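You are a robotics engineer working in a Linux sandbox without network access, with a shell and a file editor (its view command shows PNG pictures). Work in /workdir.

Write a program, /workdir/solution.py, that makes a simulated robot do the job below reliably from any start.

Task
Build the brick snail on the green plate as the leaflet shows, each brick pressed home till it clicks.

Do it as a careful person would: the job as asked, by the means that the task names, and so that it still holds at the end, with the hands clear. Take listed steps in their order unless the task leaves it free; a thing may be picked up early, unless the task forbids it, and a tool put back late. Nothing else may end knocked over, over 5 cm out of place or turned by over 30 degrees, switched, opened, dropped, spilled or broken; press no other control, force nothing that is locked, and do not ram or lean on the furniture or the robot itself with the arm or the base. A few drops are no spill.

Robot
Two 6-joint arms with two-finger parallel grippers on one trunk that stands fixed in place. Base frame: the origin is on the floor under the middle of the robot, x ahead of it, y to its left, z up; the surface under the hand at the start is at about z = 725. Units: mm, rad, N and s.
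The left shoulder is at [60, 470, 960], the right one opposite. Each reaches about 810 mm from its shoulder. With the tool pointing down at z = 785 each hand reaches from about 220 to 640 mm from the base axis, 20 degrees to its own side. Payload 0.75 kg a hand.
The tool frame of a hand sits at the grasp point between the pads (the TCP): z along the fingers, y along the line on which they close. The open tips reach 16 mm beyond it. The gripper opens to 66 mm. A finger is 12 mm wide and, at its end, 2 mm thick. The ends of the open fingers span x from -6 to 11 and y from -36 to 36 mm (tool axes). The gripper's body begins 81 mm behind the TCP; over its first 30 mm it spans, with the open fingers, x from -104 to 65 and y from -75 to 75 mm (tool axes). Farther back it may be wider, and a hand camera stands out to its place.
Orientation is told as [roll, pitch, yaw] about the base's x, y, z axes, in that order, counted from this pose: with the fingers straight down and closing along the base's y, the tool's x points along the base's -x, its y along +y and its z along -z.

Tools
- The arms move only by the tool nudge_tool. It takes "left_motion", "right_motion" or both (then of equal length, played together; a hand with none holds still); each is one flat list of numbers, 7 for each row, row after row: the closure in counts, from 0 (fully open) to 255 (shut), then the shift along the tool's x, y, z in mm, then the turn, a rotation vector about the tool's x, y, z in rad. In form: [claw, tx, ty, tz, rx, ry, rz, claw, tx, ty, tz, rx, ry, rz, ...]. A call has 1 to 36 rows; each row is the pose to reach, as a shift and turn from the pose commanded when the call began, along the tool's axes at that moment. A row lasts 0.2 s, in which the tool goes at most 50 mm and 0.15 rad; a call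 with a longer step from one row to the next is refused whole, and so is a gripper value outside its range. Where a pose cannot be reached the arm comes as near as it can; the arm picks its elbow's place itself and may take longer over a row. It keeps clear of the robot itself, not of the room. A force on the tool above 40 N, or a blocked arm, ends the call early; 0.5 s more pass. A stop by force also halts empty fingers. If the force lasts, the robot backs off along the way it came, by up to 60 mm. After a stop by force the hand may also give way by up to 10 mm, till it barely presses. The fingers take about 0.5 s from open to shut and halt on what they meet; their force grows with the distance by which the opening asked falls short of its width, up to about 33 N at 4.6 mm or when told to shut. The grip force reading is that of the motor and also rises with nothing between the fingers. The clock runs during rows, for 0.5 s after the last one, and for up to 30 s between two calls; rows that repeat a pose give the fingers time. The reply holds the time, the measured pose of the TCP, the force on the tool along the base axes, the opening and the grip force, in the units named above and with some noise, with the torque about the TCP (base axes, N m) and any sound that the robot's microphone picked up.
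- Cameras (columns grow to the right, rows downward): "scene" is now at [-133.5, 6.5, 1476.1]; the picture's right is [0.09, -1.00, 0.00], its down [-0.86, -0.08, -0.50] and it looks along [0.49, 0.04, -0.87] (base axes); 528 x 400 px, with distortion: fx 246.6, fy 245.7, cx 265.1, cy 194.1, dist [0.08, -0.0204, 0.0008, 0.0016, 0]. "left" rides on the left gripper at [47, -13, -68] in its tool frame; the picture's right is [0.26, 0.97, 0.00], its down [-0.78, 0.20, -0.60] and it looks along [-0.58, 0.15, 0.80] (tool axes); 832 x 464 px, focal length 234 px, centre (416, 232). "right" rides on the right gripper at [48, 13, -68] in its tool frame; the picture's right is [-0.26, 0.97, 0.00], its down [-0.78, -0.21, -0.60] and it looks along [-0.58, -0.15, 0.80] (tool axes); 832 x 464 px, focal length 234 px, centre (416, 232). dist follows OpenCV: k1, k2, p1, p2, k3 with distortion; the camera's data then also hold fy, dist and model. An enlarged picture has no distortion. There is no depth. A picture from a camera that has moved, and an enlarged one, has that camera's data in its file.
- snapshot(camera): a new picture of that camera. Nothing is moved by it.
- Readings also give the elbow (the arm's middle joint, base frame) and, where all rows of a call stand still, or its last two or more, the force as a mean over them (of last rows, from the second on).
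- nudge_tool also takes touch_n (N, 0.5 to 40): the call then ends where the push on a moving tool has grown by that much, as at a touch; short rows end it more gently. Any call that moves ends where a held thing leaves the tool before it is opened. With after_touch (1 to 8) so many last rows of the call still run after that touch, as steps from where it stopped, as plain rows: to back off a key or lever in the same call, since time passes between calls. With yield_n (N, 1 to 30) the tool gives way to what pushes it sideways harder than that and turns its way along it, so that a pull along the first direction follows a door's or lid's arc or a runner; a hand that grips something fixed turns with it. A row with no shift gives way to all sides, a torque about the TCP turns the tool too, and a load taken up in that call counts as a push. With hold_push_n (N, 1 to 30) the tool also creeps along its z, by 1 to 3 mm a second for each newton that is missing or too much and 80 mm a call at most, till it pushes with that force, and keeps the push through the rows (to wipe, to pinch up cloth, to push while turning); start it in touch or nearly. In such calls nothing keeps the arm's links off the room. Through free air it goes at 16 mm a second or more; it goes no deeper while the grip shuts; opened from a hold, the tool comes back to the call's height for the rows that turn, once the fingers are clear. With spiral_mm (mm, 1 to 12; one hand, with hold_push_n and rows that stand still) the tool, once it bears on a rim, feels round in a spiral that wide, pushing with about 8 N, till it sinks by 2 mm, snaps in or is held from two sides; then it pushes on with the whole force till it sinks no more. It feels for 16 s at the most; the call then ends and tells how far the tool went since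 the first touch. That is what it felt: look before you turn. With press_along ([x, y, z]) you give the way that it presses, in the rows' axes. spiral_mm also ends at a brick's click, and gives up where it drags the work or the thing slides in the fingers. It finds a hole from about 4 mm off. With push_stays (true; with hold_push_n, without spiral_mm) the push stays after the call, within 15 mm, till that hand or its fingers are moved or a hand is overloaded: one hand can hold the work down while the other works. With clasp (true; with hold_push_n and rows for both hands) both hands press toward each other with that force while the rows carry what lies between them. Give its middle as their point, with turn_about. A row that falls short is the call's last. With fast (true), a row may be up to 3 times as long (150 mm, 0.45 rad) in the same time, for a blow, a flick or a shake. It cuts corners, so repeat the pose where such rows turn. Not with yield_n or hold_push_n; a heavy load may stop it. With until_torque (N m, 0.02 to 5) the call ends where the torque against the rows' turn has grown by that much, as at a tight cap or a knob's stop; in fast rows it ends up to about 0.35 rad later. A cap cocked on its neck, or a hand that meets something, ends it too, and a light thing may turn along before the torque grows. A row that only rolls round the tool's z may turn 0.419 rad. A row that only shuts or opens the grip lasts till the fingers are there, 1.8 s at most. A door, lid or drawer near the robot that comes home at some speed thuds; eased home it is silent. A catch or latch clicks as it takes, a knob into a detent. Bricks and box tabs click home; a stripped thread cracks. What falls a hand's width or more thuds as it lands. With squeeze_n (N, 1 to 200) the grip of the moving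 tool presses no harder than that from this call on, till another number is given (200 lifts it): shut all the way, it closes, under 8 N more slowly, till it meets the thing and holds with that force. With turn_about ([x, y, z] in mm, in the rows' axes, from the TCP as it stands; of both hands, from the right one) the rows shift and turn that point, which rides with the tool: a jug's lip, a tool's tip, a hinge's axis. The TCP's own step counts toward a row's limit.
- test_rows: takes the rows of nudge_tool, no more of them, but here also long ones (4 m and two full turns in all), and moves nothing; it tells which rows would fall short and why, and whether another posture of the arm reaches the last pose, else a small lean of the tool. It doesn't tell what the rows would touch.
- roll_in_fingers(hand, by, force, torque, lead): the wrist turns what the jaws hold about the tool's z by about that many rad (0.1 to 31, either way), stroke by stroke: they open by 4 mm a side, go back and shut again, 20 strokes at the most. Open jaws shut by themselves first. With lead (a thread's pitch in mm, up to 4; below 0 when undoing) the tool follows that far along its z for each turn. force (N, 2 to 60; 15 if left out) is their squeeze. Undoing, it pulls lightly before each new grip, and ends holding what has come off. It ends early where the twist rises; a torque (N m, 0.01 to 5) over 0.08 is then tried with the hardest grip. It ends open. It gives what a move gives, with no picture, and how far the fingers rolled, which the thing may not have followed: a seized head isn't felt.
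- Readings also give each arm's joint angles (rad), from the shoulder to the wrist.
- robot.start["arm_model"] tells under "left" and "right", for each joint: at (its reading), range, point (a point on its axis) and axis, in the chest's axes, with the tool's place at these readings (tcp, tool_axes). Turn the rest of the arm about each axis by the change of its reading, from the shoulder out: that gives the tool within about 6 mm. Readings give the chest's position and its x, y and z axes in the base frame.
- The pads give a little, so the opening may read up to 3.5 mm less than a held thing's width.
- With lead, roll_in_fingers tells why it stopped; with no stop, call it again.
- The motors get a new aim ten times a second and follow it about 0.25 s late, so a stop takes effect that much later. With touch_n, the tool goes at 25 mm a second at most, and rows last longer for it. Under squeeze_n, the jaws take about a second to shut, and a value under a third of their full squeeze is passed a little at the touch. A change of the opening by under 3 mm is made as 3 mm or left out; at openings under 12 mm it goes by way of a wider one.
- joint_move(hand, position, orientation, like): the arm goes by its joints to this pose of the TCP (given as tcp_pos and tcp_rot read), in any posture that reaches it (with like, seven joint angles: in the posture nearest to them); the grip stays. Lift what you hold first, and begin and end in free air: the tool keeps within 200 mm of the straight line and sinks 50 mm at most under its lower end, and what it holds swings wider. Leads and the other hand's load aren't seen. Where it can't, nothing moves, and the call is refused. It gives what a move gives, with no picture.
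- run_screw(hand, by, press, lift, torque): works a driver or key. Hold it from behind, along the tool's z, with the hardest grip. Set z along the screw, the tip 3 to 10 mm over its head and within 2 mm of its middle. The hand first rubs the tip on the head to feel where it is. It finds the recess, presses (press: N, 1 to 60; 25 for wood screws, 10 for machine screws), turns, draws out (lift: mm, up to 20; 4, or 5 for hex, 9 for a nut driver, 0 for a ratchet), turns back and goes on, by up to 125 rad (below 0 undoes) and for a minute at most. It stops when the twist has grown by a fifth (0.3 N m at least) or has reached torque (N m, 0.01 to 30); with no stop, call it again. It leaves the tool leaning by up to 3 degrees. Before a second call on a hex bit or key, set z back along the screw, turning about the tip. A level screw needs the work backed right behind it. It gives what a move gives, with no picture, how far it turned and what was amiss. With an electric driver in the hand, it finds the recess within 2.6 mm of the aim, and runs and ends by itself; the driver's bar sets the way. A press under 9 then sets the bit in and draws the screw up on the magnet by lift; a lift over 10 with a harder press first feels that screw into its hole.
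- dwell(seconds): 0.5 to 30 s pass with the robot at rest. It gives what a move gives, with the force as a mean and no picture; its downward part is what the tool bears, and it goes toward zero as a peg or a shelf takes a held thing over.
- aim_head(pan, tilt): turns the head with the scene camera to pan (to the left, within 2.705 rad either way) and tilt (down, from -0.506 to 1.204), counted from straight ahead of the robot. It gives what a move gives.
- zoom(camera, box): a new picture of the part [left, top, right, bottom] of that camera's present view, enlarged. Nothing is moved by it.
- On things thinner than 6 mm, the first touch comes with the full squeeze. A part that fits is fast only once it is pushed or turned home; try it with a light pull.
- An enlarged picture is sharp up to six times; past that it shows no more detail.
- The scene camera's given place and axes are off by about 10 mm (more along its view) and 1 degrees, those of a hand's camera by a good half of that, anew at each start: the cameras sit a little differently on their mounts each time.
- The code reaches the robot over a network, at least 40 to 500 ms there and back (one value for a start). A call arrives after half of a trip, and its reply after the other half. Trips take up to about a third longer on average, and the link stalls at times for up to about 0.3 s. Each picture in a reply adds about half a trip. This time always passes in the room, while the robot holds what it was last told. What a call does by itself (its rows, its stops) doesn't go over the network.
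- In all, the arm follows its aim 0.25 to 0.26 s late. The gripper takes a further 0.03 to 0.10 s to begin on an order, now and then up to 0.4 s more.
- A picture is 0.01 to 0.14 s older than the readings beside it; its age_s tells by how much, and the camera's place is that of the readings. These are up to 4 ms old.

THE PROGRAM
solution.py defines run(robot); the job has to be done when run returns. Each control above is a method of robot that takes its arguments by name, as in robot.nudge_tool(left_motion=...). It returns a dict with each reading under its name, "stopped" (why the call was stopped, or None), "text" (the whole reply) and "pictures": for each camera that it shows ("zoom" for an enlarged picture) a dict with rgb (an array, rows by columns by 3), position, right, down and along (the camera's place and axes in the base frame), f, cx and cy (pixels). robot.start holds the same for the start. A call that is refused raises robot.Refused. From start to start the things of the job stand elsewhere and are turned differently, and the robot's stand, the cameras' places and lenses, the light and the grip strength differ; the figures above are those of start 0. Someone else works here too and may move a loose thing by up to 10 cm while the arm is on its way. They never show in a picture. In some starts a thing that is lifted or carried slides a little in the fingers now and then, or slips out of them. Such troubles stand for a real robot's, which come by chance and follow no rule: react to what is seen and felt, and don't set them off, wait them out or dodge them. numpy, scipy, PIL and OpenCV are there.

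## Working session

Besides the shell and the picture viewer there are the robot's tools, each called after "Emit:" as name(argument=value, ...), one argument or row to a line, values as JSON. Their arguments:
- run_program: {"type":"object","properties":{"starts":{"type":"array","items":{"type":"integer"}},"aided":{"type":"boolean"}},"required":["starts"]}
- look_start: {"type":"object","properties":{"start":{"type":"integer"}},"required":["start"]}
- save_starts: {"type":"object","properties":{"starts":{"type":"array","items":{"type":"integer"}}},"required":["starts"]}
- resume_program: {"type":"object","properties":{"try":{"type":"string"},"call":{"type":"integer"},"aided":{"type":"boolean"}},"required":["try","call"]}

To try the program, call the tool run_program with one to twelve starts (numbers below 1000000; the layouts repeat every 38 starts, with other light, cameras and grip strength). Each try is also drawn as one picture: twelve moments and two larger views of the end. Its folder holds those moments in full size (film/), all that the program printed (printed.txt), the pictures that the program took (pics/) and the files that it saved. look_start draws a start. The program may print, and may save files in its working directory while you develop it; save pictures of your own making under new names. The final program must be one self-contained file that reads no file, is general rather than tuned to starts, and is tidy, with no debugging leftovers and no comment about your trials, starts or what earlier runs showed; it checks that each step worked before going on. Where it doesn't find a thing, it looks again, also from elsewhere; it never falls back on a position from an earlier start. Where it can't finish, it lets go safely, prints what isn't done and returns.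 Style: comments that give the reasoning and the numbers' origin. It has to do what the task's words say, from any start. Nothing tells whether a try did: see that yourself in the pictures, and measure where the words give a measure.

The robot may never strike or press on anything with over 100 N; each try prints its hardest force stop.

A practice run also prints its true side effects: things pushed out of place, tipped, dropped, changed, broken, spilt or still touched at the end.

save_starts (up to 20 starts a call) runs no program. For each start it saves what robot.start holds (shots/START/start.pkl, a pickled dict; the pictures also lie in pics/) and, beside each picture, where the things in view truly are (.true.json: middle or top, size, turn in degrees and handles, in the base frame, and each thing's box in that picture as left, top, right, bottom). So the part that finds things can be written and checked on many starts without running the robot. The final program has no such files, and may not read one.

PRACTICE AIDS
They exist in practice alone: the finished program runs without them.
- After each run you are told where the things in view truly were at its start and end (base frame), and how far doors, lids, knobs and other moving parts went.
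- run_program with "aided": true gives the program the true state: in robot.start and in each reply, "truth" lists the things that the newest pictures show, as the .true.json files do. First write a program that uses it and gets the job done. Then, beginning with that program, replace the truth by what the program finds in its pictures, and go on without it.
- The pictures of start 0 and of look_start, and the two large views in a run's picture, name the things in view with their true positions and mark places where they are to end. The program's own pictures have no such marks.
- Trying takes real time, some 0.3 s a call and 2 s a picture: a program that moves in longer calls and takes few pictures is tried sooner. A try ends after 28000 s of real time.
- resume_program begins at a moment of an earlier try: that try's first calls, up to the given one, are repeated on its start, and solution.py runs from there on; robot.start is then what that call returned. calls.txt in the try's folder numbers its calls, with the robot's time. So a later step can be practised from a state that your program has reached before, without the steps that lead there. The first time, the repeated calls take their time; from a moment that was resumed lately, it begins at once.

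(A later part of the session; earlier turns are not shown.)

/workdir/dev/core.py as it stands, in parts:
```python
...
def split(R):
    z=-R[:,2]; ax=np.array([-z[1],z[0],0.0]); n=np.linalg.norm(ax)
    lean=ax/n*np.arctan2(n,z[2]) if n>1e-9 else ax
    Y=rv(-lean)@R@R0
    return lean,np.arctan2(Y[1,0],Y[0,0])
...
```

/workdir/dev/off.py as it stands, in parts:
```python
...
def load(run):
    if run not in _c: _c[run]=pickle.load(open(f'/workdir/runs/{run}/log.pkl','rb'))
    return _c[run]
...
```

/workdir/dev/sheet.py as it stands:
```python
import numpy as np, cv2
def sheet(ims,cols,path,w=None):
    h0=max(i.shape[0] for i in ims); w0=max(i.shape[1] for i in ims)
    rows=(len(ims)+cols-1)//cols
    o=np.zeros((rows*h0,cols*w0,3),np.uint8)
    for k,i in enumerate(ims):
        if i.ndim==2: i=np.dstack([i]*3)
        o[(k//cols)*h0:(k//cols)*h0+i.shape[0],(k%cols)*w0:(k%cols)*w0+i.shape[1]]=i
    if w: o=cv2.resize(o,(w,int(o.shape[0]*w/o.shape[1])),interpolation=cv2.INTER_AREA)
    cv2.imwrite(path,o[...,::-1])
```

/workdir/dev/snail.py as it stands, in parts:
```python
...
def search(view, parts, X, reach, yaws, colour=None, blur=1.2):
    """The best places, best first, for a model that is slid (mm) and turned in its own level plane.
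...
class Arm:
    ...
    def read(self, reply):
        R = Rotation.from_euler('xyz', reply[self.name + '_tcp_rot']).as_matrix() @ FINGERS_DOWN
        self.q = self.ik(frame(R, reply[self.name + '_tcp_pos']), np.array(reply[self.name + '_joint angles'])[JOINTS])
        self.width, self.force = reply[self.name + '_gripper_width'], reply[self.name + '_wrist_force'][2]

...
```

```bash
cd /workdir/runs; for x in "016_start38 678" "016_start39 465" "015_start17 644" "013_start8 360"; do set -- $x; echo == $1; grep -n "^\[$2 " $1/printed.txt | head -1 | cut -d: -f1 | while read n; do sed -n "$((n-16)),$((n+3))p" $1/printed.txt | cut -c1-120; done; done
```

```text
== 016_start38
[656 729s]   sight 0.66 0.80 REL [  3.26 -14.25  46.19  -0.53   0.03  -0.  ] F -1.9 plate [ 333.4 -118.6  725.3    0.3  
[656 729s]   slant [0.   0.45]
[659 734s]   sight 0.81 0.74 REL [ 1.6   6.89 23.27 -0.44  0.03 -0.  ] F 2.7 plate [ 333.3 -119.1  725.     0.4   -0.2  
[661 736s]   sight 0.80 0.73 REL [ 1.19  5.21 15.46 -0.3  -0.11 -0.  ] F 3.1 plate [ 333.5 -119.   724.9    0.4   -0.2  
[663 737s]   sight 0.74 0.72 REL [-1.27  2.54  9.   -0.38 -0.05 -0.  ] F 2.7 plate [ 333.  -119.   725.3    0.5   -0.2  
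[665 738s]   sight 0.72 0.72 REL [-0.06  0.58  7.73 -0.43 -0.05 -0.  ] F 2.2 plate [ 333.5 -119.1  725.3    0.4   -0.2  
[667 740s]   sight 0.72 0.72 REL [ 0.04  0.69  5.42 -0.37 -0.1  -0.  ] F 2.9 plate [ 333.5 -119.2  725.1    0.5   -0.2  
[669 741s]   sight 0.65 0.72 REL [-0.36 -0.24  4.37 -0.45 -0.04 -0.  ] F 1.0 plate [ 333.4 -119.   725.1    0.5   -0.2  
[671 743s]      push 9 [-0.38 -0.36  0.85 -0.29 -0.05  0.  ] 4.4 14.4
[672 743s]   sight 0.67 0.72 REL [ 0.11  0.1  -0.25 -0.51  0.04  0.  ] F 4.4 plate [ 332.5 -120.7  725.2    0.5   -0.2  
[672 743s]   LANDED True
[673 745s]      push 13 [-0.    0.19 -0.48 -0.48  0.23  0.  ] 14.4 14.4
[674 746s]      push 17 [ 0.05  0.18 -0.48 -0.49  0.12  0.  ] 16.7 14.4
[675 747s]      push 22 [-0.02  0.09 -0.58 -0.48  0.23  0.  ] 20.6 14.4
[676 748s]      push 7 [-0.02  0.09 -0.58 -0.48  0.23  0.  ] 13.3 14.4
[677 749s]      push 4 [-0.4  -0.07 -0.47 -0.53  0.35  0.  ] 1.0 14.4
[678 749s]   sight 0.68 0.72 REL [ 0.01  0.07 -0.44 -0.66  0.3   0.  ] F 1.0 plate [ 331.9 -121.6  725.     0.5   -0.2  
[678 749s]   CAUGHT True
[679 750s]      push 13 [-0.27  0.68 -0.39 -0.51  0.5   0.  ] 10.3 14.4
[680 751s]      push 17 [-0.01  0.73 -0.8  -0.52  0.38  0.  ] 19.6 14.4
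== 016_start39
[442 615s]   fetched True 14.4 0.75 [-0.2  1.   1.8 -0.  -0.   0. ]
[444 620s]   sight 0.62 0.80 REL [ -1.92 -27.22  43.06   0.04  -0.22   0.  ] F 0.1 plate [317.9 -27.8 725.9  -0.3  -0.6 
[444 620s]   slant [0.12 0.43]
[447 626s]   sight 0.69 0.72 REL [ 0.04  5.16 23.4  -0.15  0.4   0.  ] F 2.5 plate [318.2 -28.2 726.3  -0.1  -0.9 155.8]
[449 629s]   sight 0.71 0.72 REL [ 0.49  4.65 14.68 -0.11  0.42 -0.  ] F 2.1 plate [318.1 -28.2 726.1  -0.1  -0.9 155.8]
[451 631s]   sight 0.61 0.72 REL [ 0.97  1.4   9.51 -0.2   0.32  0.  ] F 3.0 plate [318.1 -28.2 726.2  -0.1  -0.9 155.7]
[453 633s]   sight 0.58 0.72 REL [ 0.13  1.24  8.09 -0.09  0.44  0.  ] F 3.0 plate [318.2 -28.1 726.   -0.1  -0.9 155.7]
[455 635s]   sight 0.57 0.73 REL [-0.32  0.17  4.   -0.12  0.41  0.  ] F 3.3 plate [318.2 -28.3 726.   -0.1  -0.9 155.7]
[457 638s]      push 7 [ 1.17 -0.74 -0.17 -0.09  0.25  0.  ] 5.7 14.4
[458 638s]   sight 0.51 0.72 REL [-0.1   0.15 -0.29 -0.33  0.02  0.  ] F 5.7 plate [317.1 -26.4 726.   -0.1  -1.  155.3]
[458 638s]   LANDED True
[459 640s]      push 13 [-0.6   0.61 -0.22 -0.21  0.07  0.  ] 13.7 14.4
[460 641s]      push 17 [-0.69  0.57 -0.42 -0.21  0.07  0.  ] 17.1 14.4
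[461 643s]      push 22 [-0.69  0.57 -0.42 -0.21  0.07  0.  ] 19.9 14.4
[462 644s]      push 7 [-0.56  0.64 -0.65 -0.35 -0.15  0.  ] 11.9 14.4
[463 645s]      push 3 [-0.51  0.78 -0.75 -0.35 -0.15  0.  ] 3.6 14.4
[465 645s]   feel 0.56 round [ 0.2 -0.2  0.7  0.   0.   0. ]
[465 645s]   sight 0.56 0.72 REL [ 0.13 -0.04 -0.07 -0.38 -0.04  0.  ] F 3.6 plate [316.9 -26.5 726.1   0.   -0.9 155.3]
[465 645s]   CAUGHT True
[466 648s]      push 13 [-0.62  0.45 -0.26 -0.31  0.08  0.  ] 10.2 14.4
== 015_start17
[621 787s]   sight 0.61 0.73 REL [ 0.36  0.6   5.71 -0.47  0.25  0.  ] F -2.6 plate [ 304.   -36.   725.9    0.6   -0.3 
[623 789s]   sight 0.57 0.72 REL [-0.39  0.82  5.71 -0.4   0.23  0.  ] F -1.2 plate [ 304.   -35.7  726.     0.7   -0.4 
[625 791s]   sight 0.57 0.73 REL [-0.51  0.62  4.17 -0.4   0.24  0.  ] F -1.1 plate [ 303.7  -35.7  725.9    0.7   -0.3 
[625 791s]   LANDED False
[626 791s]   sight 0.60 0.73 REL [-0.47  0.61  4.16 -0.41  0.24  0.  ] F -1.1 plate [ 303.7  -35.7  725.9    0.7   -0.4 
[628 794s]   sight 0.67 0.73 REL [-0.58  0.89 11.15 -0.28  0.22  0.  ] F -2.1 plate [ 303.6  -35.5  726.2    0.7   -0.4 
[628 794s]   CAUGHT False
[628 794s]   slant [0.39 0.22]
[631 797s]   sight 0.70 0.74 REL [ 5.84  5.75 25.23 -0.31  0.21  0.  ] F -0.7 plate [ 303.7  -34.8  726.3    0.7   -0.4 
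[633 799s]   sight 0.67 0.73 REL [ 3.24  0.24 13.1  -0.53  0.17  0.  ] F -1.6 plate [ 303.4  -34.9  726.1    0.7   -0.4 
[635 801s]   sight 0.69 0.73 REL [ 2.95  0.57 13.06 -0.42  0.19  0.  ] F -1.6 plate [ 303.3  -34.9  726.1    0.7   -0.3 
[637 803s]   sight 0.68 0.73 REL [ 0.42  2.29 13.02  0.06  0.2   0.  ] F -0.9 plate [ 303.3  -34.7  726.2    0.7   -0.4 
[639 805s]   sight 0.64 0.73 REL [-0.92  3.67  7.61  0.84  0.29  0.  ] F 0.8 plate [ 303.2  -34.7  726.3    0.7   -0.4 -
[641 807s]   sight 0.57 0.73 REL [-0.23  0.91  0.7   0.53  0.22  0.  ] F 1.5 plate [ 302.7  -32.6  726.1    0.7   -0.3 -
[643 809s]   sight 0.51 0.73 REL [-0.22  0.87  0.73  0.69  0.22  0.  ] F 3.1 plate [ 302.8  -32.5  726.     0.7   -0.4 -
[643 809s]   LANDED False
[644 809s]   sight 0.58 0.73 REL [-0.27  0.91  0.74  0.69  0.21  0.  ] F 3.1 plate [ 302.8  -32.5  726.     0.7   -0.3 -
[644 809s]   CAUGHT True
[645 812s] TEXT ['heard: click']
[645 812s]      push 13 [ 0.25 -1.05 -1.85  0.71  0.05  0.  ] 6.7 14.3
== 013_start8
[329 372s]   sight 0.82 0.66 REL [ 9.37  1.33 27.47 -0.76  0.57  0.12] F 2.5 plate [ 396.4 -128.   725.4    0.3   -0.2  
[332 375s]   sight 0.82 0.67 REL [10.27  1.43 28.2  -1.83  0.93 -0.29] F 2.4 plate [ 396.4 -128.3  725.     0.3   -0.2  
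[334 376s]   sight 0.80 0.66 REL [ 2.91  1.24 15.45 -2.7   1.03 -0.37] F 3.9 plate [ 396.2 -128.1  725.3    0.1    0.   
[336 378s]   sight 0.76 0.66 REL [ 2.73  0.3  10.11 -3.28  1.83 -0.83] F 2.6 plate [ 396.4 -128.   725.5    0.    -0.1  
[338 379s]   sight 0.75 0.68 REL [ 0.9   0.1   7.83 -3.66  2.04 -1.1 ] F 2.7 plate [ 396.3 -128.1  725.4    0.    -0.2  
[340 380s]   sight 0.76 0.66 REL [ 1.04  0.04  6.99 -3.95  2.72 -1.2 ] F 9.2 plate [ 396.4 -128.3  725.4    0.    -0.2  
[342 381s]   sight 0.76 0.68 REL [ 1.09  0.07  6.63 -3.78  4.   -1.26] F 10.9 plate [ 396.4 -128.4  725.2    0.1   -0.2 
[344 382s]   sight 0.77 0.66 REL [ 1.05 -0.    6.55 -3.59  4.31 -1.19] F 14.6 plate [ 396.4 -128.4  725.3    0.    -0.2 
[344 382s]   LANDED False
[345 384s]   slant [-0.   -0.45]
[348 386s]   sight 0.76 0.71 REL [ 0.66 -9.29 22.77  0.4  -0.36  0.66] F 2.6 plate [ 396.1 -128.1  725.8    0.1   -0.2  
[350 387s]   sight 0.76 0.72 REL [-0.71 -4.5  15.34  0.16  0.08  0.35] F 3.0 plate [ 396.  -128.3  725.5    0.1   -0.1  
[352 389s]   sight 0.73 0.70 REL [ 0.69 -2.31  9.84  0.06  0.14  0.45] F 2.4 plate [ 396.1 -128.1  725.8    0.1   -0.1  
[354 390s]   sight 0.67 0.70 REL [-0.7  -1.01  8.96 -0.2   1.13  0.1 ] F 8.3 plate [ 396.1 -128.1  725.5    0.2   -0.2  
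[356 391s]   sight 0.64 0.72 REL [-0.88 -0.98  9.25 -1.04  1.17 -0.13] F 8.6 plate [ 396.7 -127.5  725.5    0.2   -0.2  
[358 393s]   sight 0.68 0.72 REL [-0.78 -0.93  8.67 -1.29  2.8   0.  ] F 10.7 plate [ 397.5 -126.3  725.6    0.2   -0.2 
[360 394s]   sight 0.65 0.71 REL [-0.73 -0.97  8.07 -1.83  4.54 -0.37] F 14.8 plate [ 397.6 -125.1  725.2    0.2   -0.1 
[360 394s]   LANDED False
[361 396s]   slant [0.45 0.  ]
[364 398s]   sight 0.73 0.69 REL [10.27 -0.8  20.92  0.74 -0.3   0.84] F 3.0 plate [ 397.4 -125.2  725.6    0.3   -0.1  
```

```bash
cd /workdir/dev; cat > t27.py <<'EOF'
import re,glob,numpy as np,sys
for d in sorted(glob.glob('/workdir/runs/01[2-6]*')):
    L=open(d+'/printed.txt').read().split('\n')
    for want in (8,9):
        idx=[i for i,l in enumerate(L) if 'BUILT %d'%want in l]
        end=[i for i,l in enumerate(L) if 'BUILT %d'%(want+1) in l]
        if not idx or not end: continue
        seg=L[idx[0]:end[0]+1]
        k=max(i for i,l in enumerate(seg) if 'slant' in l)
        out=[]
        for l in seg[k:]:
            m=re.search(r'push (\S+) \[(.*?)\] (\S+)',l)
            if m: out.append('p%s:z%.1f/F%s'%(m[1],float(m[2].split()[2]),m[3]))
            m=re.search(r'sight .*REL \[(.*?)\]',l)
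            if m and float(m[1].split()[2])<6: out.append('s%.1f'%float(m[1].split()[2]))
            if 'heard' in l: out.append('CLICK' if 'click' in l else 'POP')
        print(d[14:],want+1,' '.join(out)[:150])
EOF
python3 t27.py; cd ..; python3 - <<'EOF'
import pickle,glob,collections
c=collections.Counter()
for d in sorted(glob.glob('/workdir/runs/01[2-6]*')):
    try: L=pickle.load(open(d+'/log.pkl','rb'))
    except Exception as e: continue
    for e in L:
        if 'r' in e and 'heard' in e['r']['text']: c[e['control']]+=1
print(c)
L=pickle.load(open('/workdir/runs/016_start38/log.pkl','rb'))
for e in L:
    if 'r' in e and e['n'] in (671,672,673): print(e['control'],e['r'].keys(),repr(e['r']['text'][:700]))
EOF
```

```text
013_start0 9 s5.3 p12:z4.1/F17.5 s4.1 CLICK p13:z0.2/F1.5
013_start0 10 s5.2 s5.1 s3.8 CLICK p8:z0.5/F4.8 s0.4
013_start14 9 s5.1 p10:z1.6/F5.3 s1.6 CLICK p13:z0.3/F14.2 p3:z0.1/F3.7
013_start14 10 s5.5 s4.8 s4.2 CLICK p10:z0.9/F5.6 s1.0
013_start3 9 s4.9 CLICK p8:z-0.2/F9.1 s-0.3 p3:z-0.3/F0.1
013_start3 10 s4.2 s4.2 s2.9 CLICK p9:z0.1/F5.7 s0.3
013_start4 9 s4.3 p8:z1.0/F6.0 s1.7 CLICK p13:z-0.0/F10.5 p3:z0.1/F7.8 p3:z0.1/F4.9
013_start4 10 s5.5 CLICK p10:z0.4/F5.6 s0.5
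013_start8 9 s4.8 CLICK p7:z-0.4/F6.0 s-0.8
013_start8 10 s4.6 p11:z3.2/F13.1 s3.4 p13:z3.2/F14.0 p17:z3.2/F16.0 p22:z2.5/F19.0 CLICK p27:z-3.0/F20.8 p3:z-2.9/F7.2 p3:z-2.7/F-0.2
014_start1 9 s4.6 p8:z0.5/F6.1 s0.6 CLICK p13:z-0.5/F12.7 p3:z-0.6/F5.9
014_start1 10 s4.8 s3.7 CLICK p8:z-0.5/F8.0 s0.0 p3:z-0.2/F1.4
014_start10 9 s5.0 CLICK p7:z-0.2/F5.2 s-0.2
014_start10 10 s5.8 s4.3 s4.0 p9:z-0.0/F5.6 s-0.2 p13:z-0.2/F12.3 p17:z-0.2/F16.5 p22:z-0.8/F25.0 p10:z-1.3/F9.8 p3:z-1.4/F5.2 POP s-1.9 CLICK p13:z-2.0/F12.7 p17:z-
014_start11 9 s4.7 p8:z0.7/F4.4 s0.9 CLICK p13:z0.1/F15.4 p5:z0.2/F5.9
014_start11 10 s4.5 p8:z2.1/F5.0 s2.2 CLICK p13:z-0.3/F11.6 p3:z-0.2/F3.8
014_start2 9 s4.8 p8:z1.7/F5.5 s1.9 CLICK p13:z-0.0/F11.4 p3:z0.1/F8.4 p3:z0.2/F3.0
014_start2 10 s4.8 CLICK p10:z0.1/F7.2 s0.3 p3:z0.3/F7.4 p3:z0.4/F2.6
014_start6 9 CLICK p10:z0.5/F6.2 s0.3 p3:z0.4/F3.6
014_start6 10 s4.5 s4.5 s3.5 CLICK p8:z0.2/F5.1 s0.2
014_start7 9 s5.5 CLICK p8:z0.2/F5.7 s-0.1
014_start7 10 s5.3 p8:z0.9/F5.4 s0.3 CLICK p13:z-0.1/F13.7 p4:z-0.0/F3.3
014_start9 9 s5.6 CLICK p9:z-0.1/F5.9 s0.2
014_start9 10 s4.4 p8:z1.1/F6.3 s1.3 CLICK p13:z-0.9/F14.1 p4:z-0.9/F7.4 p3:z-0.9/F2.2
015_start13 9 s5.2 p7:z0.8/F5.3 s0.6 CLICK p13:z-0.9/F10.7 p3:z-0.9/F6.8 p3:z-0.8/F1.2
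015_start13 10 s4.3 p7:z0.3/F4.3 s0.5 CLICK p13:z0.4/F12.7 p3:z0.5/F3.6
015_start15 9 s5.2 CLICK p9:z0.3/F6.6 s0.3 p3:z0.3/F3.5
015_start15 10 s4.8 p9:z0.1/F5.7 s0.1 CLICK p13:z-0.9/F12.7 p3:z-0.8/F4.9
015_start16 9 s4.2 p14:z2.7/F13.6 s3.3 p13:z3.2/F12.7 p17:z3.1/F12.3 p22:z2.7/F18.3 p6:z-1.7/F8.6 p3:z-1.6/F8.8 p3:z-1.4/F0.7 s1.0 p13:z0.4/F6.3 p17:z-0.4/F16.1 p22
015_start16 10 s5.2 p7:z1.4/F5.5 s1.6 CLICK p13:z-1.4/F9.0 p3:z-1.4/F5.0
015_start17 9 s5.9 s5.2 p8:z2.1/F3.4 s1.8 CLICK p13:z1.1/F15.9 POP p5:z0.9/F4.1 p13:z1.1/F15.3 p17:z1.1/F18.3 CLICK p22:z1.0/F17.8 p6:z1.0/F12.3 p3:z1.2/F-1.8
015_start17 10 s0.7 s0.7 s0.7 CLICK p13:z-1.9/F6.7 p3:z-1.9/F4.1
015_start18 9 s4.2 p10:z0.7/F4.2 s1.0 CLICK p13:z0.3/F13.4 p4:z0.3/F9.0 p3:z0.4/F3.8
015_start18 10 s4.6 p9:z1.7/F5.5 s1.8 CLICK p13:z-0.1/F10.5 p3:z-0.1/F8.9 p3:z0.0/F1.9
015_start19 9 s4.7 s3.3 CLICK p8:z-0.1/F5.8 s-0.7
015_start19 10 s5.2 s4.7 p4:z4.1/F-0.9 s3.9 CLICK p13:z1.0/F3.1
015_start46 9 s5.6 CLICK p7:z-0.5/F6.4 s-0.7 p3:z-0.6/F3.1
015_start46 10 s5.1 p7:z1.4/F4.7 s1.4 CLICK p13:z-0.4/F16.5 p5:z-0.2/F2.4
015_start48 9 s6.0 CLICK p10:z0.1/F5.5 s-0.0
015_start48 10 s4.6 p8:z1.1/F5.3 s1.0 CLICK p13:z-0.6/F12.5 p3:z-0.6/F8.1 p3:z-0.7/F5.0
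016_start38 9 s4.5 p8:z0.8/F5.6 s0.6 CLICK p13:z-0.3/F11.6 p3:z-0.3/F6.2 p3:z-0.1/F3.9
016_start38 10 s5.4 s4.4 p9:z0.8/F4.4 s-0.2 p13:z-0.5/F14.4 p17:z-0.5/F16.7 p22:z-0.6/F20.6 p7:z-0.6/F13.3 p4:z-0.5/F1.0 s-0.4 p13:z-0.4/F10.3 p17:z-0.8/F19.6 p22:z-
016_start39 9 s4.9 s4.6 s4.6 CLICK p9:z0.2/F7.8 s0.4 p3:z0.2/F1.9
016_start39 10 s4.0 p7:z-0.2/F5.7 s-0.3 p13:z-0.2/F13.7 p17:z-0.4/F17.1 p22:z-0.4/F19.9 p7:z-0.7/F11.9 p3:z-0.8/F3.6 s-0.1 p13:z-0.3/F10.2 p17:z-0.6/F17.9 p22:z-1.4/
016_start40 9 s4.7 p9:z0.5/F6.4 s0.7 CLICK p13:z-0.1/F11.9 p3:z-0.0/F5.1
016_start40 10 s5.9 CLICK p10:z-0.3/F6.2 s-0.2 p3:z-0.3/F3.4
016_start42 9 s5.1 p9:z0.6/F5.1 s0.5 CLICK p13:z-0.1/F14.5 p4:z-0.0/F8.7 p3:z0.1/F3.3
016_start42 10 s5.2 p9:z1.1/F5.8 s1.2 CLICK p13:z-0.3/F9.5 p3:z-0.3/F6.6 p3:z-0.2/F4.7
016_start43 9 s6.0 s4.4 s3.2 CLICK p7:z0.1/F9.8 s0.3 p3:z0.2/F0.8
016_start43 10 s4.7 s4.5 s4.5 p8:z2.2/F4.8 s0.6 p13:z0.4/F13.3 p17:z0.2/F16.5 p22:z-0.0/F19.9 p7:z-0.0/F11.3 p3:z-0.0/F9.5 p3:z0.1/F1.9 s-0.1 p13:z-0.2/F11.6 p17:z-0
016_start44 9 s5.7 s5.0 CLICK p11:z1.9/F7.5 s1.8 p3:z1.8/F4.7
016_start44 10 s4.3 s4.0 s4.0 p8:z1.4/F6.2 s1.3 CLICK p13:z0.3/F11.7 p3:z0.2/F5.7
016_start57 9 s5.0 s5.0 s2.7 p9:z1.8/F3.7 s1.8 CLICK p13:z-0.5/F11.6 p3:z-0.4/F9.3 p3:z-0.3/F0.4
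016_start57 10 s5.0 p3:z1.4/F2.1 s1.4 p13:z1.3/F4.5 CLICK p17:z-0.9/F15.0 p4:z-0.7/F10.0 p3:z-0.6/F0.3
Counter({'nudge_tool': 333})
nudge_tool dict_keys(['stopped', 'text', 'clock', 'left_tcp_pos', 'left_tcp_rot', 'left_wrist_force', 'left_ft_torque', 'left_gripper_width', 'left_finger_force', 'left_joint angles', 'left_elbow', 'right_tcp_pos', 'right_tcp_rot', 'right_wrist_force', 'right_ft_torque', 'right_gripper_width', 'right_finger_force', 'right_joint angles', 'right_elbow', "right joints allow a turn about the tool's z of", 'chest position', 'chest axes', 'head pan, tilt']) "clock: 743.3\nleft_tcp_pos: [298.5, 464.6, 1002.7]\nleft_tcp_rot: [-0.049, -0.019, 0.05]\nleft_wrist_force: [0.4, 0.1, -4.3]\nleft_ft_torque: [-0.05, -0.19, 0.04]\nleft_gripper_width: 29.2\nleft_finger_force: 0.0\nleft_joint angles: [-0.017, -0.393, 0.0, 2.157, 0.049, 1.358, 0.023]\nleft_elbow: [-0.1, 469.0, 1259.9]\nright_tcp_pos: [383.9, -101.5, 812.1]\nright_tcp_rot: [-0.019, 0.009, 1.709]\nright_wrist_force: [-1.8, -0.3, 4.4]\nright_ft_torque: [0.1, -0.12, 0.0]\nright_gripper_width: 14.4\nright_finger_force: 33.5\nright_joint angles: [0.857, 0.651, 0.0, 1.445, -0.023, 1.037, -0.841]\nright_elbow: [210.1, -296.8, 1161.9]\nright joints allow a turn about the tool's z of: [3.84, -2.094]\nchest position: [0.0"
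zoom dict_keys(['stopped', 'text', '1.84 times; it has an f, cx and cy of its own']) '1.84 times; it has an f, cx and cy of its own'
nudge_tool dict_keys(['stopped', 'text', 'clock', 'left_tcp_pos', 'left_tcp_rot', 'left_wrist_force', 'left_ft_torque', 'left_gripper_width', 'left_finger_force', 'left_joint angles', 'left_elbow', 'right_tcp_pos', 'right_tcp_rot', 'right_wrist_force', 'right_ft_torque', 'right_gripper_width', 'right_finger_force', 'right_joint angles', 'right_elbow', "right joints allow a turn about the tool's z of", 'chest position', 'chest axes', 'head pan, tilt']) "clock: 744.8\nleft_tcp_pos: [298.5, 464.6, 1002.7]\nleft_tcp_rot: [-0.049, -0.019, 0.05]\nleft_wrist_force: [1.3, -0.9, -4.2]\nleft_ft_torque: [-0.03, -0.16, 0.01]\nleft_gripper_width: 29.2\nleft_finger_force: 0.1\nleft_joint angles: [-0.017, -0.393, 0.0, 2.157, 0.049, 1.358, 0.023]\nleft_elbow: [-0.1, 469.0, 1259.9]\nright_tcp_pos: [383.4, -102.6, 810.9]\nright_tcp_rot: [-0.014, 0.013, 1.709]\nright_wrist_force: [-0.2, -0.8, 14.4]\nright_ft_torque: [0.02, 0.01, 0.06]\nright_gripper_width: 14.4\nright_finger_force: 33.1\nright_joint angles: [0.857, 0.654, 0.0, 1.445, -0.023, 1.04, -0.841]\nright_elbow: [210.0, -296.0, 1162.1]\nright joints allow a turn about the tool's z of: [3.84, -2.094]\nchest position: [-"
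```

```bash
cd /workdir/dev; cat t24.py; python3 t24.py 013 014 015 016 2>&1 | grep -v start41 | cut -c1-170 | head -70
```

```text
from off import *
import sys,glob,os
for d in sorted(sum((glob.glob(f'/workdir/runs/{a}*') for a in sys.argv[1:]),[])):
    run=os.path.basename(d)
    if not os.path.exists(d+'/log.pkl'): continue
    prev=None; k=0; out=[]
    for e in load(run):
        if e['control']!='look': continue
        if e['load'] is None: prev=None; k=0; continue
        k+=1
        if prev is not None and k>2:
            x=f6(inv(prev)@e['load'][2])
            if np.linalg.norm(x[:3])>1.8 or np.abs(x[3:5]).max()>3.5: out.append((e['n'],e['load'][0],k,x.round(1).tolist()))
        prev=e['load'][2]
    print(run,out)
    import off; off._c.clear()
013_start0 []
013_start10 []
013_start14 []
013_start3 [(337, 'tile', 3, [0.6, -0.5, -1.0, 0.4, -8.6, 0.4]), (343, 'tile', 6, [-0.4, 0.4, 1.4, 0.4, 10.5, -0.2])]
013_start4 [(84, 'long', 3, [0.3, 0.2, -2.6, 0.7, -0.6, 0.2]), (474, 'round', 3, [-0.1, 0.1, -3.8, -1.1, -0.6, -0.0])]
013_start6 [(351, 'tile', 21, [-0.8, 0.1, 6.8, -0.5, 0.1, -0.7])]
013_start8 [(368, 'tile', 21, [1.1, -0.6, -1.3, 1.7, -1.2, 1.4])]
013_start9 []
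014_start1 [(170, 'slope', 4, [0.0, 0.0, -1.8, 0.0, -1.3, 0.1])]
014_start10 []
014_start11 []
014_start13 []
014_start2 []
014_start6 [(103, 'long', 4, [-0.4, 0.0, -4.7, 0.1, 0.6, -0.1]), (187, 'long', 4, [-0.5, -0.0, -6.1, 0.2, 0.0, -0.2]), (265, 'slope', 4, [0.6, 0.1, -3.2, 0.1, -1.1, 0.0])
014_start7 []
014_start9 [(155, 'long', 4, [-0.2, 0.0, -4.0, 0.4, 0.0, 0.4])]
015_start13 []
015_start15 []
015_start16 [(153, 'long', 4, [0.2, -0.2, -6.5, 0.6, 0.6, 0.3]), (464, 'square', 4, [-0.1, -0.1, -4.2, 0.0, -0.2, 0.1])]
015_start17 []
015_start18 [(356, 'slope', 15, [0.8, -0.1, -4.1, 0.0, -1.3, 0.1]), (392, 'tile', 4, [-0.5, -0.2, -2.9, 0.0, -0.1, -0.0])]
015_start19 [(390, 'slope', 15, [0.7, 0.1, -3.6, 0.2, -1.8, 0.1])]
015_start46 [(108, 'long', 4, [0.2, -0.2, -2.5, 0.1, 0.4, 0.0]), (212, 'slope', 4, [-0.6, -0.1, -2.9, -0.1, -0.4, -0.0])]
015_start48 []
016_start38 []
016_start39 []
016_start40 []
016_start42 []
016_start43 [(99, 'long', 4, [0.3, -0.2, -3.8, -0.8, -0.5, -0.3])]
016_start44 [(306, 'slope', 4, [0.4, 0.0, -2.4, -0.1, -0.6, -0.1])]
016_start57 []
```

```bash
cd /workdir/dev; cat off.py; cat > t28.py <<'EOF'
import re,glob,numpy as np,collections
z=collections.defaultdict(list)
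for d in sorted(glob.glob('/workdir/runs/01[3-6]*')):
    kind=None
    for l in open(d+'/printed.txt'):
        m=re.search(r'PLAN (\S+)',l)
        if m: kind=m[1]
        m=re.search(r"PRESS AGAIN Step\(kind='(\w+)",l)
        if m: kind=m[1]+'*'
        m=re.search(r'inspect (\S+) (\S+) (.*)',l)
        if m:
            if 'None' in m[3]: print(d,kind,l.strip()); continue
            z[kind].append((float(m[1]),*np.array(m[3].strip('[] ').split(),float)))
for k,v in z.items():
    v=np.array(v); print(k,len(v),'score min %.2f med %.2f'%(v[:,0].min(),np.median(v[:,0])),'z',np.sort(v[:,3])[[0,1,len(v)//2,-2,-1]].round(2) if len(v)>1 else v[:,3],'xy max',np.abs(v[:,1:3]).max().round(2))
EOF
python3 t28.py
```

```text
import pickle,numpy as np,cv2
import snail as S
from snail import *
from sheet import sheet
np.set_printoptions(suppress=True,linewidth=200,precision=2)
D=np.array([1,1,1,57.3,57.3,57.3])
def f6(T): return np.round(untwist(T)*D,2)
_c={}
def load(run):
    if run not in _c: _c[run]=pickle.load(open(f'/workdir/runs/{run}/log.pkl','rb'))
    return _c[run]
def view_of(run,n):
    e=min((e for e in load(run) if e['control']=='look'),key=lambda e:abs(e['n']-n))
    T=e['pose']; v=View(dict(rgb=np.ascontiguousarray(cv2.imdecode(e['png'],1)[...,::-1]),f=e['f'],cx=e['centre'][0]+.5,cy=e['centre'][1]+.5,right=T[:3,0],down=T[:3,1],along=T[:3,2],position=T[:3,3]))
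    v.balance=e['balance']; v.blockers=[(FINGER_BULK[s],inv(e['mount'])@at(y=s*e['width']/2),1.5) for s in (1,-1)]
    return v,e
ALL=[(s.kind,seat_of(s)) for s in STEPS]
def parts_upto(n): return alone('plate')+[(SHAPES[k],A) for k,A in ALL[:n]]
def draw(view,parts,X,img=None,col=(0,255,255),k=1):
    img=cv2.resize(view.rgb,None,fx=k,fy=k,interpolation=cv2.INTER_CUBIC) if img is None else img
    e=visible(view,parts,X)
    for u in (view.project(apply(X,e[:,:3]))+.5)*k-.5: cv2.circle(img,(int(u[0]*16),int(u[1]*16)),14,col,-1,cv2.LINE_AA,4)
    return img
/workdir/runs/013_start6 slope* [369 500s]   inspect 0.29 0.65 None
/workdir/runs/016_start41 round [591 660s]   inspect 0.37 0.73 None
long 93 score min 0.65 med 0.82 z [-0.11 -0.07  0.16  1.83  3.42] xy max 0.22
long* 2 score min 0.45 med 0.64 z [3.23 3.97 3.97 3.23 3.97] xy max 0.18
slope 62 score min 0.66 med 0.79 z [-0.43 -0.38  0.25  1.27  1.93] xy max 0.2
tile 29 score min 0.62 med 0.85 z [-0.34 -0.32  0.09  1.02  1.04] xy max 0.23
square 57 score min 0.68 med 0.77 z [-0.32 -0.26  0.11  0.52  0.71] xy max 0.23
round 54 score min 0.65 med 0.77 z [-0.77 -0.4   0.05  0.66  0.89] xy max 0.17
tile* 9 score min 0.71 med 0.84 z [-0.19 -0.09  0.06  0.26  1.15] xy max 0.24
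round* 24 score min 0.68 med 0.76 z [-0.47 -0.43  0.24  0.62  0.76] xy max 0.18
```

```bash
cd /workdir/runs; python3 - <<'EOF'
import re,glob,numpy as np
for d in sorted(glob.glob('01[3-6]*')):
    L=open(d+'/printed.txt').read().split('\n')
    for i,l in enumerate(L):
        m=re.search(r'inspect (\S+) (\S+) \[(.*)\]',l)
        if m and float(m[3].split()[2])>1.0:
            print('==',d); print('\n'.join(x[:130] for x in L[i-4:i+2]))
EOF
```

```text
== 013_start0
[171 170s]      push 35 [-0.44 -1.73 -0.41 -0.27  0.15  0.19] 29.8 30.5
[172 171s]      push 38 [-0.44 -1.73 -0.41 -0.27  0.15  0.19] 34.8 30.5
[173 173s] TEXT ['stopped in row 2 (right hand): the force on the tool passed its limit at 40 N (the readings are from after the s
[173 173s]      push 45 [-0.61 -1.59 -0.31 -0.27  0.15  0.19] 5.6 30.5
[177 176s]   inspect 0.73 0.80 [-0.04 -0.17  1.83  5.16  0.09  0.03]
[177 176s] BUILT 2 home 1
== 013_start0
[173 173s]      push 45 [-0.61 -1.59 -0.31 -0.27  0.15  0.19] 5.6 30.5
[177 176s]   inspect 0.73 0.80 [-0.04 -0.17  1.83  5.16  0.09  0.03]
[177 176s] BUILT 2 home 1
[177 176s] PRESS AGAIN Step(kind='long', colour='yellow', x=32, y=0, layer=0, turn=0)
[181 181s]   inspect 0.45 0.72 [-0.18 -0.15  3.97  0.17  0.17 -0.21]
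[190 190s]      push 20 [ 379.24 -107.01  767.92] 17.4 0.0
== 013_start3
[353 413s]      push 38 [ 10.2   -3.5  -22.46   0.04   7.53   0.37] 25.3 31.8
[354 414s]      push 45 [ 25.91 -10.93 -50.9   -1.65   3.88   0.92] 31.4 31.6
[355 415s]      push 3 [ 25.7  -10.56 -51.09  -1.64   4.     0.81] 14.0 31.2
[356 416s]      push 3 [ 24.95  -9.86 -50.94  -1.67   4.36   0.43] 1.2 31.2
[360 420s]   inspect 0.67 0.81 [0.13 0.06 1.02 0.13 1.29 0.07]
[360 420s] BUILT 6 home 5
== 013_start3
[356 416s]      push 3 [ 24.95  -9.86 -50.94  -1.67   4.36   0.43] 1.2 31.2
[360 420s]   inspect 0.67 0.81 [0.13 0.06 1.02 0.13 1.29 0.07]
[360 420s] BUILT 6 home 5
[360 420s] PRESS AGAIN Step(kind='tile', colour='red', x=-16, y=0, layer=3, turn=0)
[365 432s]   inspect 0.83 0.71 [ 0.09 -0.03  1.15  0.02  1.2   0.11]
[373 441s] TEXT ['heard: click']
== 015_start13
[273 298s]   LANDED True
[274 299s] TEXT ['heard: click']
[274 299s]      push 20 [ 0.37  0.93  0.15  0.69 -0.02  0.08] 16.9 30.7
[275 300s]      push 5 [ 0.5   1.4   0.15  0.81 -0.02  0.08] 5.9 30.7
[279 303s]   inspect 0.65 0.74 [-0.11  0.18  1.04 -1.13  1.19 -0.18]
[279 303s] BUILT 6 home 6
== 015_start17
[151 197s] TEXT ["left hand out of reach, approached as far as the arm can: row 1 (row 1: the arm would meet the robot's body; sho
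[151 197s]      push 45 [-0.01  0.73  3.03 -0.31 -0.04 -0.02] 15.6 30.4
[152 198s]      push 5 [-0.1   1.44  2.72 -0.19 -0.03 -0.02] 6.3 30.4
[153 200s]      push 3 [-0.46  2.32  4.01 -0.14  0.02 -0.03] 0.0 30.4
[157 204s]   inspect 0.80 0.77 [-0.02 -0.06  3.42  0.65  0.21  0.01]
[157 204s] BUILT 2 home 1
== 015_start17
[153 200s]      push 3 [-0.46  2.32  4.01 -0.14  0.02 -0.03] 0.0 30.4
[157 204s]   inspect 0.80 0.77 [-0.02 -0.06  3.42  0.65  0.21  0.01]
[157 204s] BUILT 2 home 1
[157 204s] PRESS AGAIN Step(kind='long', colour='yellow', x=32, y=0, layer=0, turn=0)
[163 218s]   inspect 0.83 0.74 [ 0.11 -0.1   3.23  0.6   0.25  0.02]
[172 230s]      push 20 [281.55 -44.46 769.33] 17.6 0.0
== 015_start17
[314 416s] TEXT ['heard: click']
[314 416s]      push 20 [-0.25 -0.82 -0.08 -0.14  0.33  0.08] 19.9 30.4
[315 417s]      push 7 [-0.2  -0.77 -0.08 -0.25  0.32  0.08] 9.1 30.4
[316 418s]      push 3 [-0.29 -0.76 -0.08 -0.31  0.32  0.08] 1.3 30.4
[320 422s]   inspect 0.66 0.73 [ 0.18  0.15  1.93 -0.52  1.41  0.15]
[320 422s] BUILT 5 home 5
== 016_start40
[379 495s] TEXT ['heard: click']
[379 495s]      push 20 [-0.12 -0.17 -0.01  0.45 -0.09 -0.06] 15.9 30.4
[380 496s]      push 5 [ 0.02 -0.21  0.11  0.33 -0.2  -0.05] 8.6 30.4
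[381 497s]      push 3 [-0.21  0.06  0.31  0.33 -0.2  -0.05] 1.5 30.4
[385 502s]   inspect 0.76 0.75 [ 0.07 -0.05  1.27  0.11  0.93 -0.04]
[385 502s] BUILT 5 home 5
```

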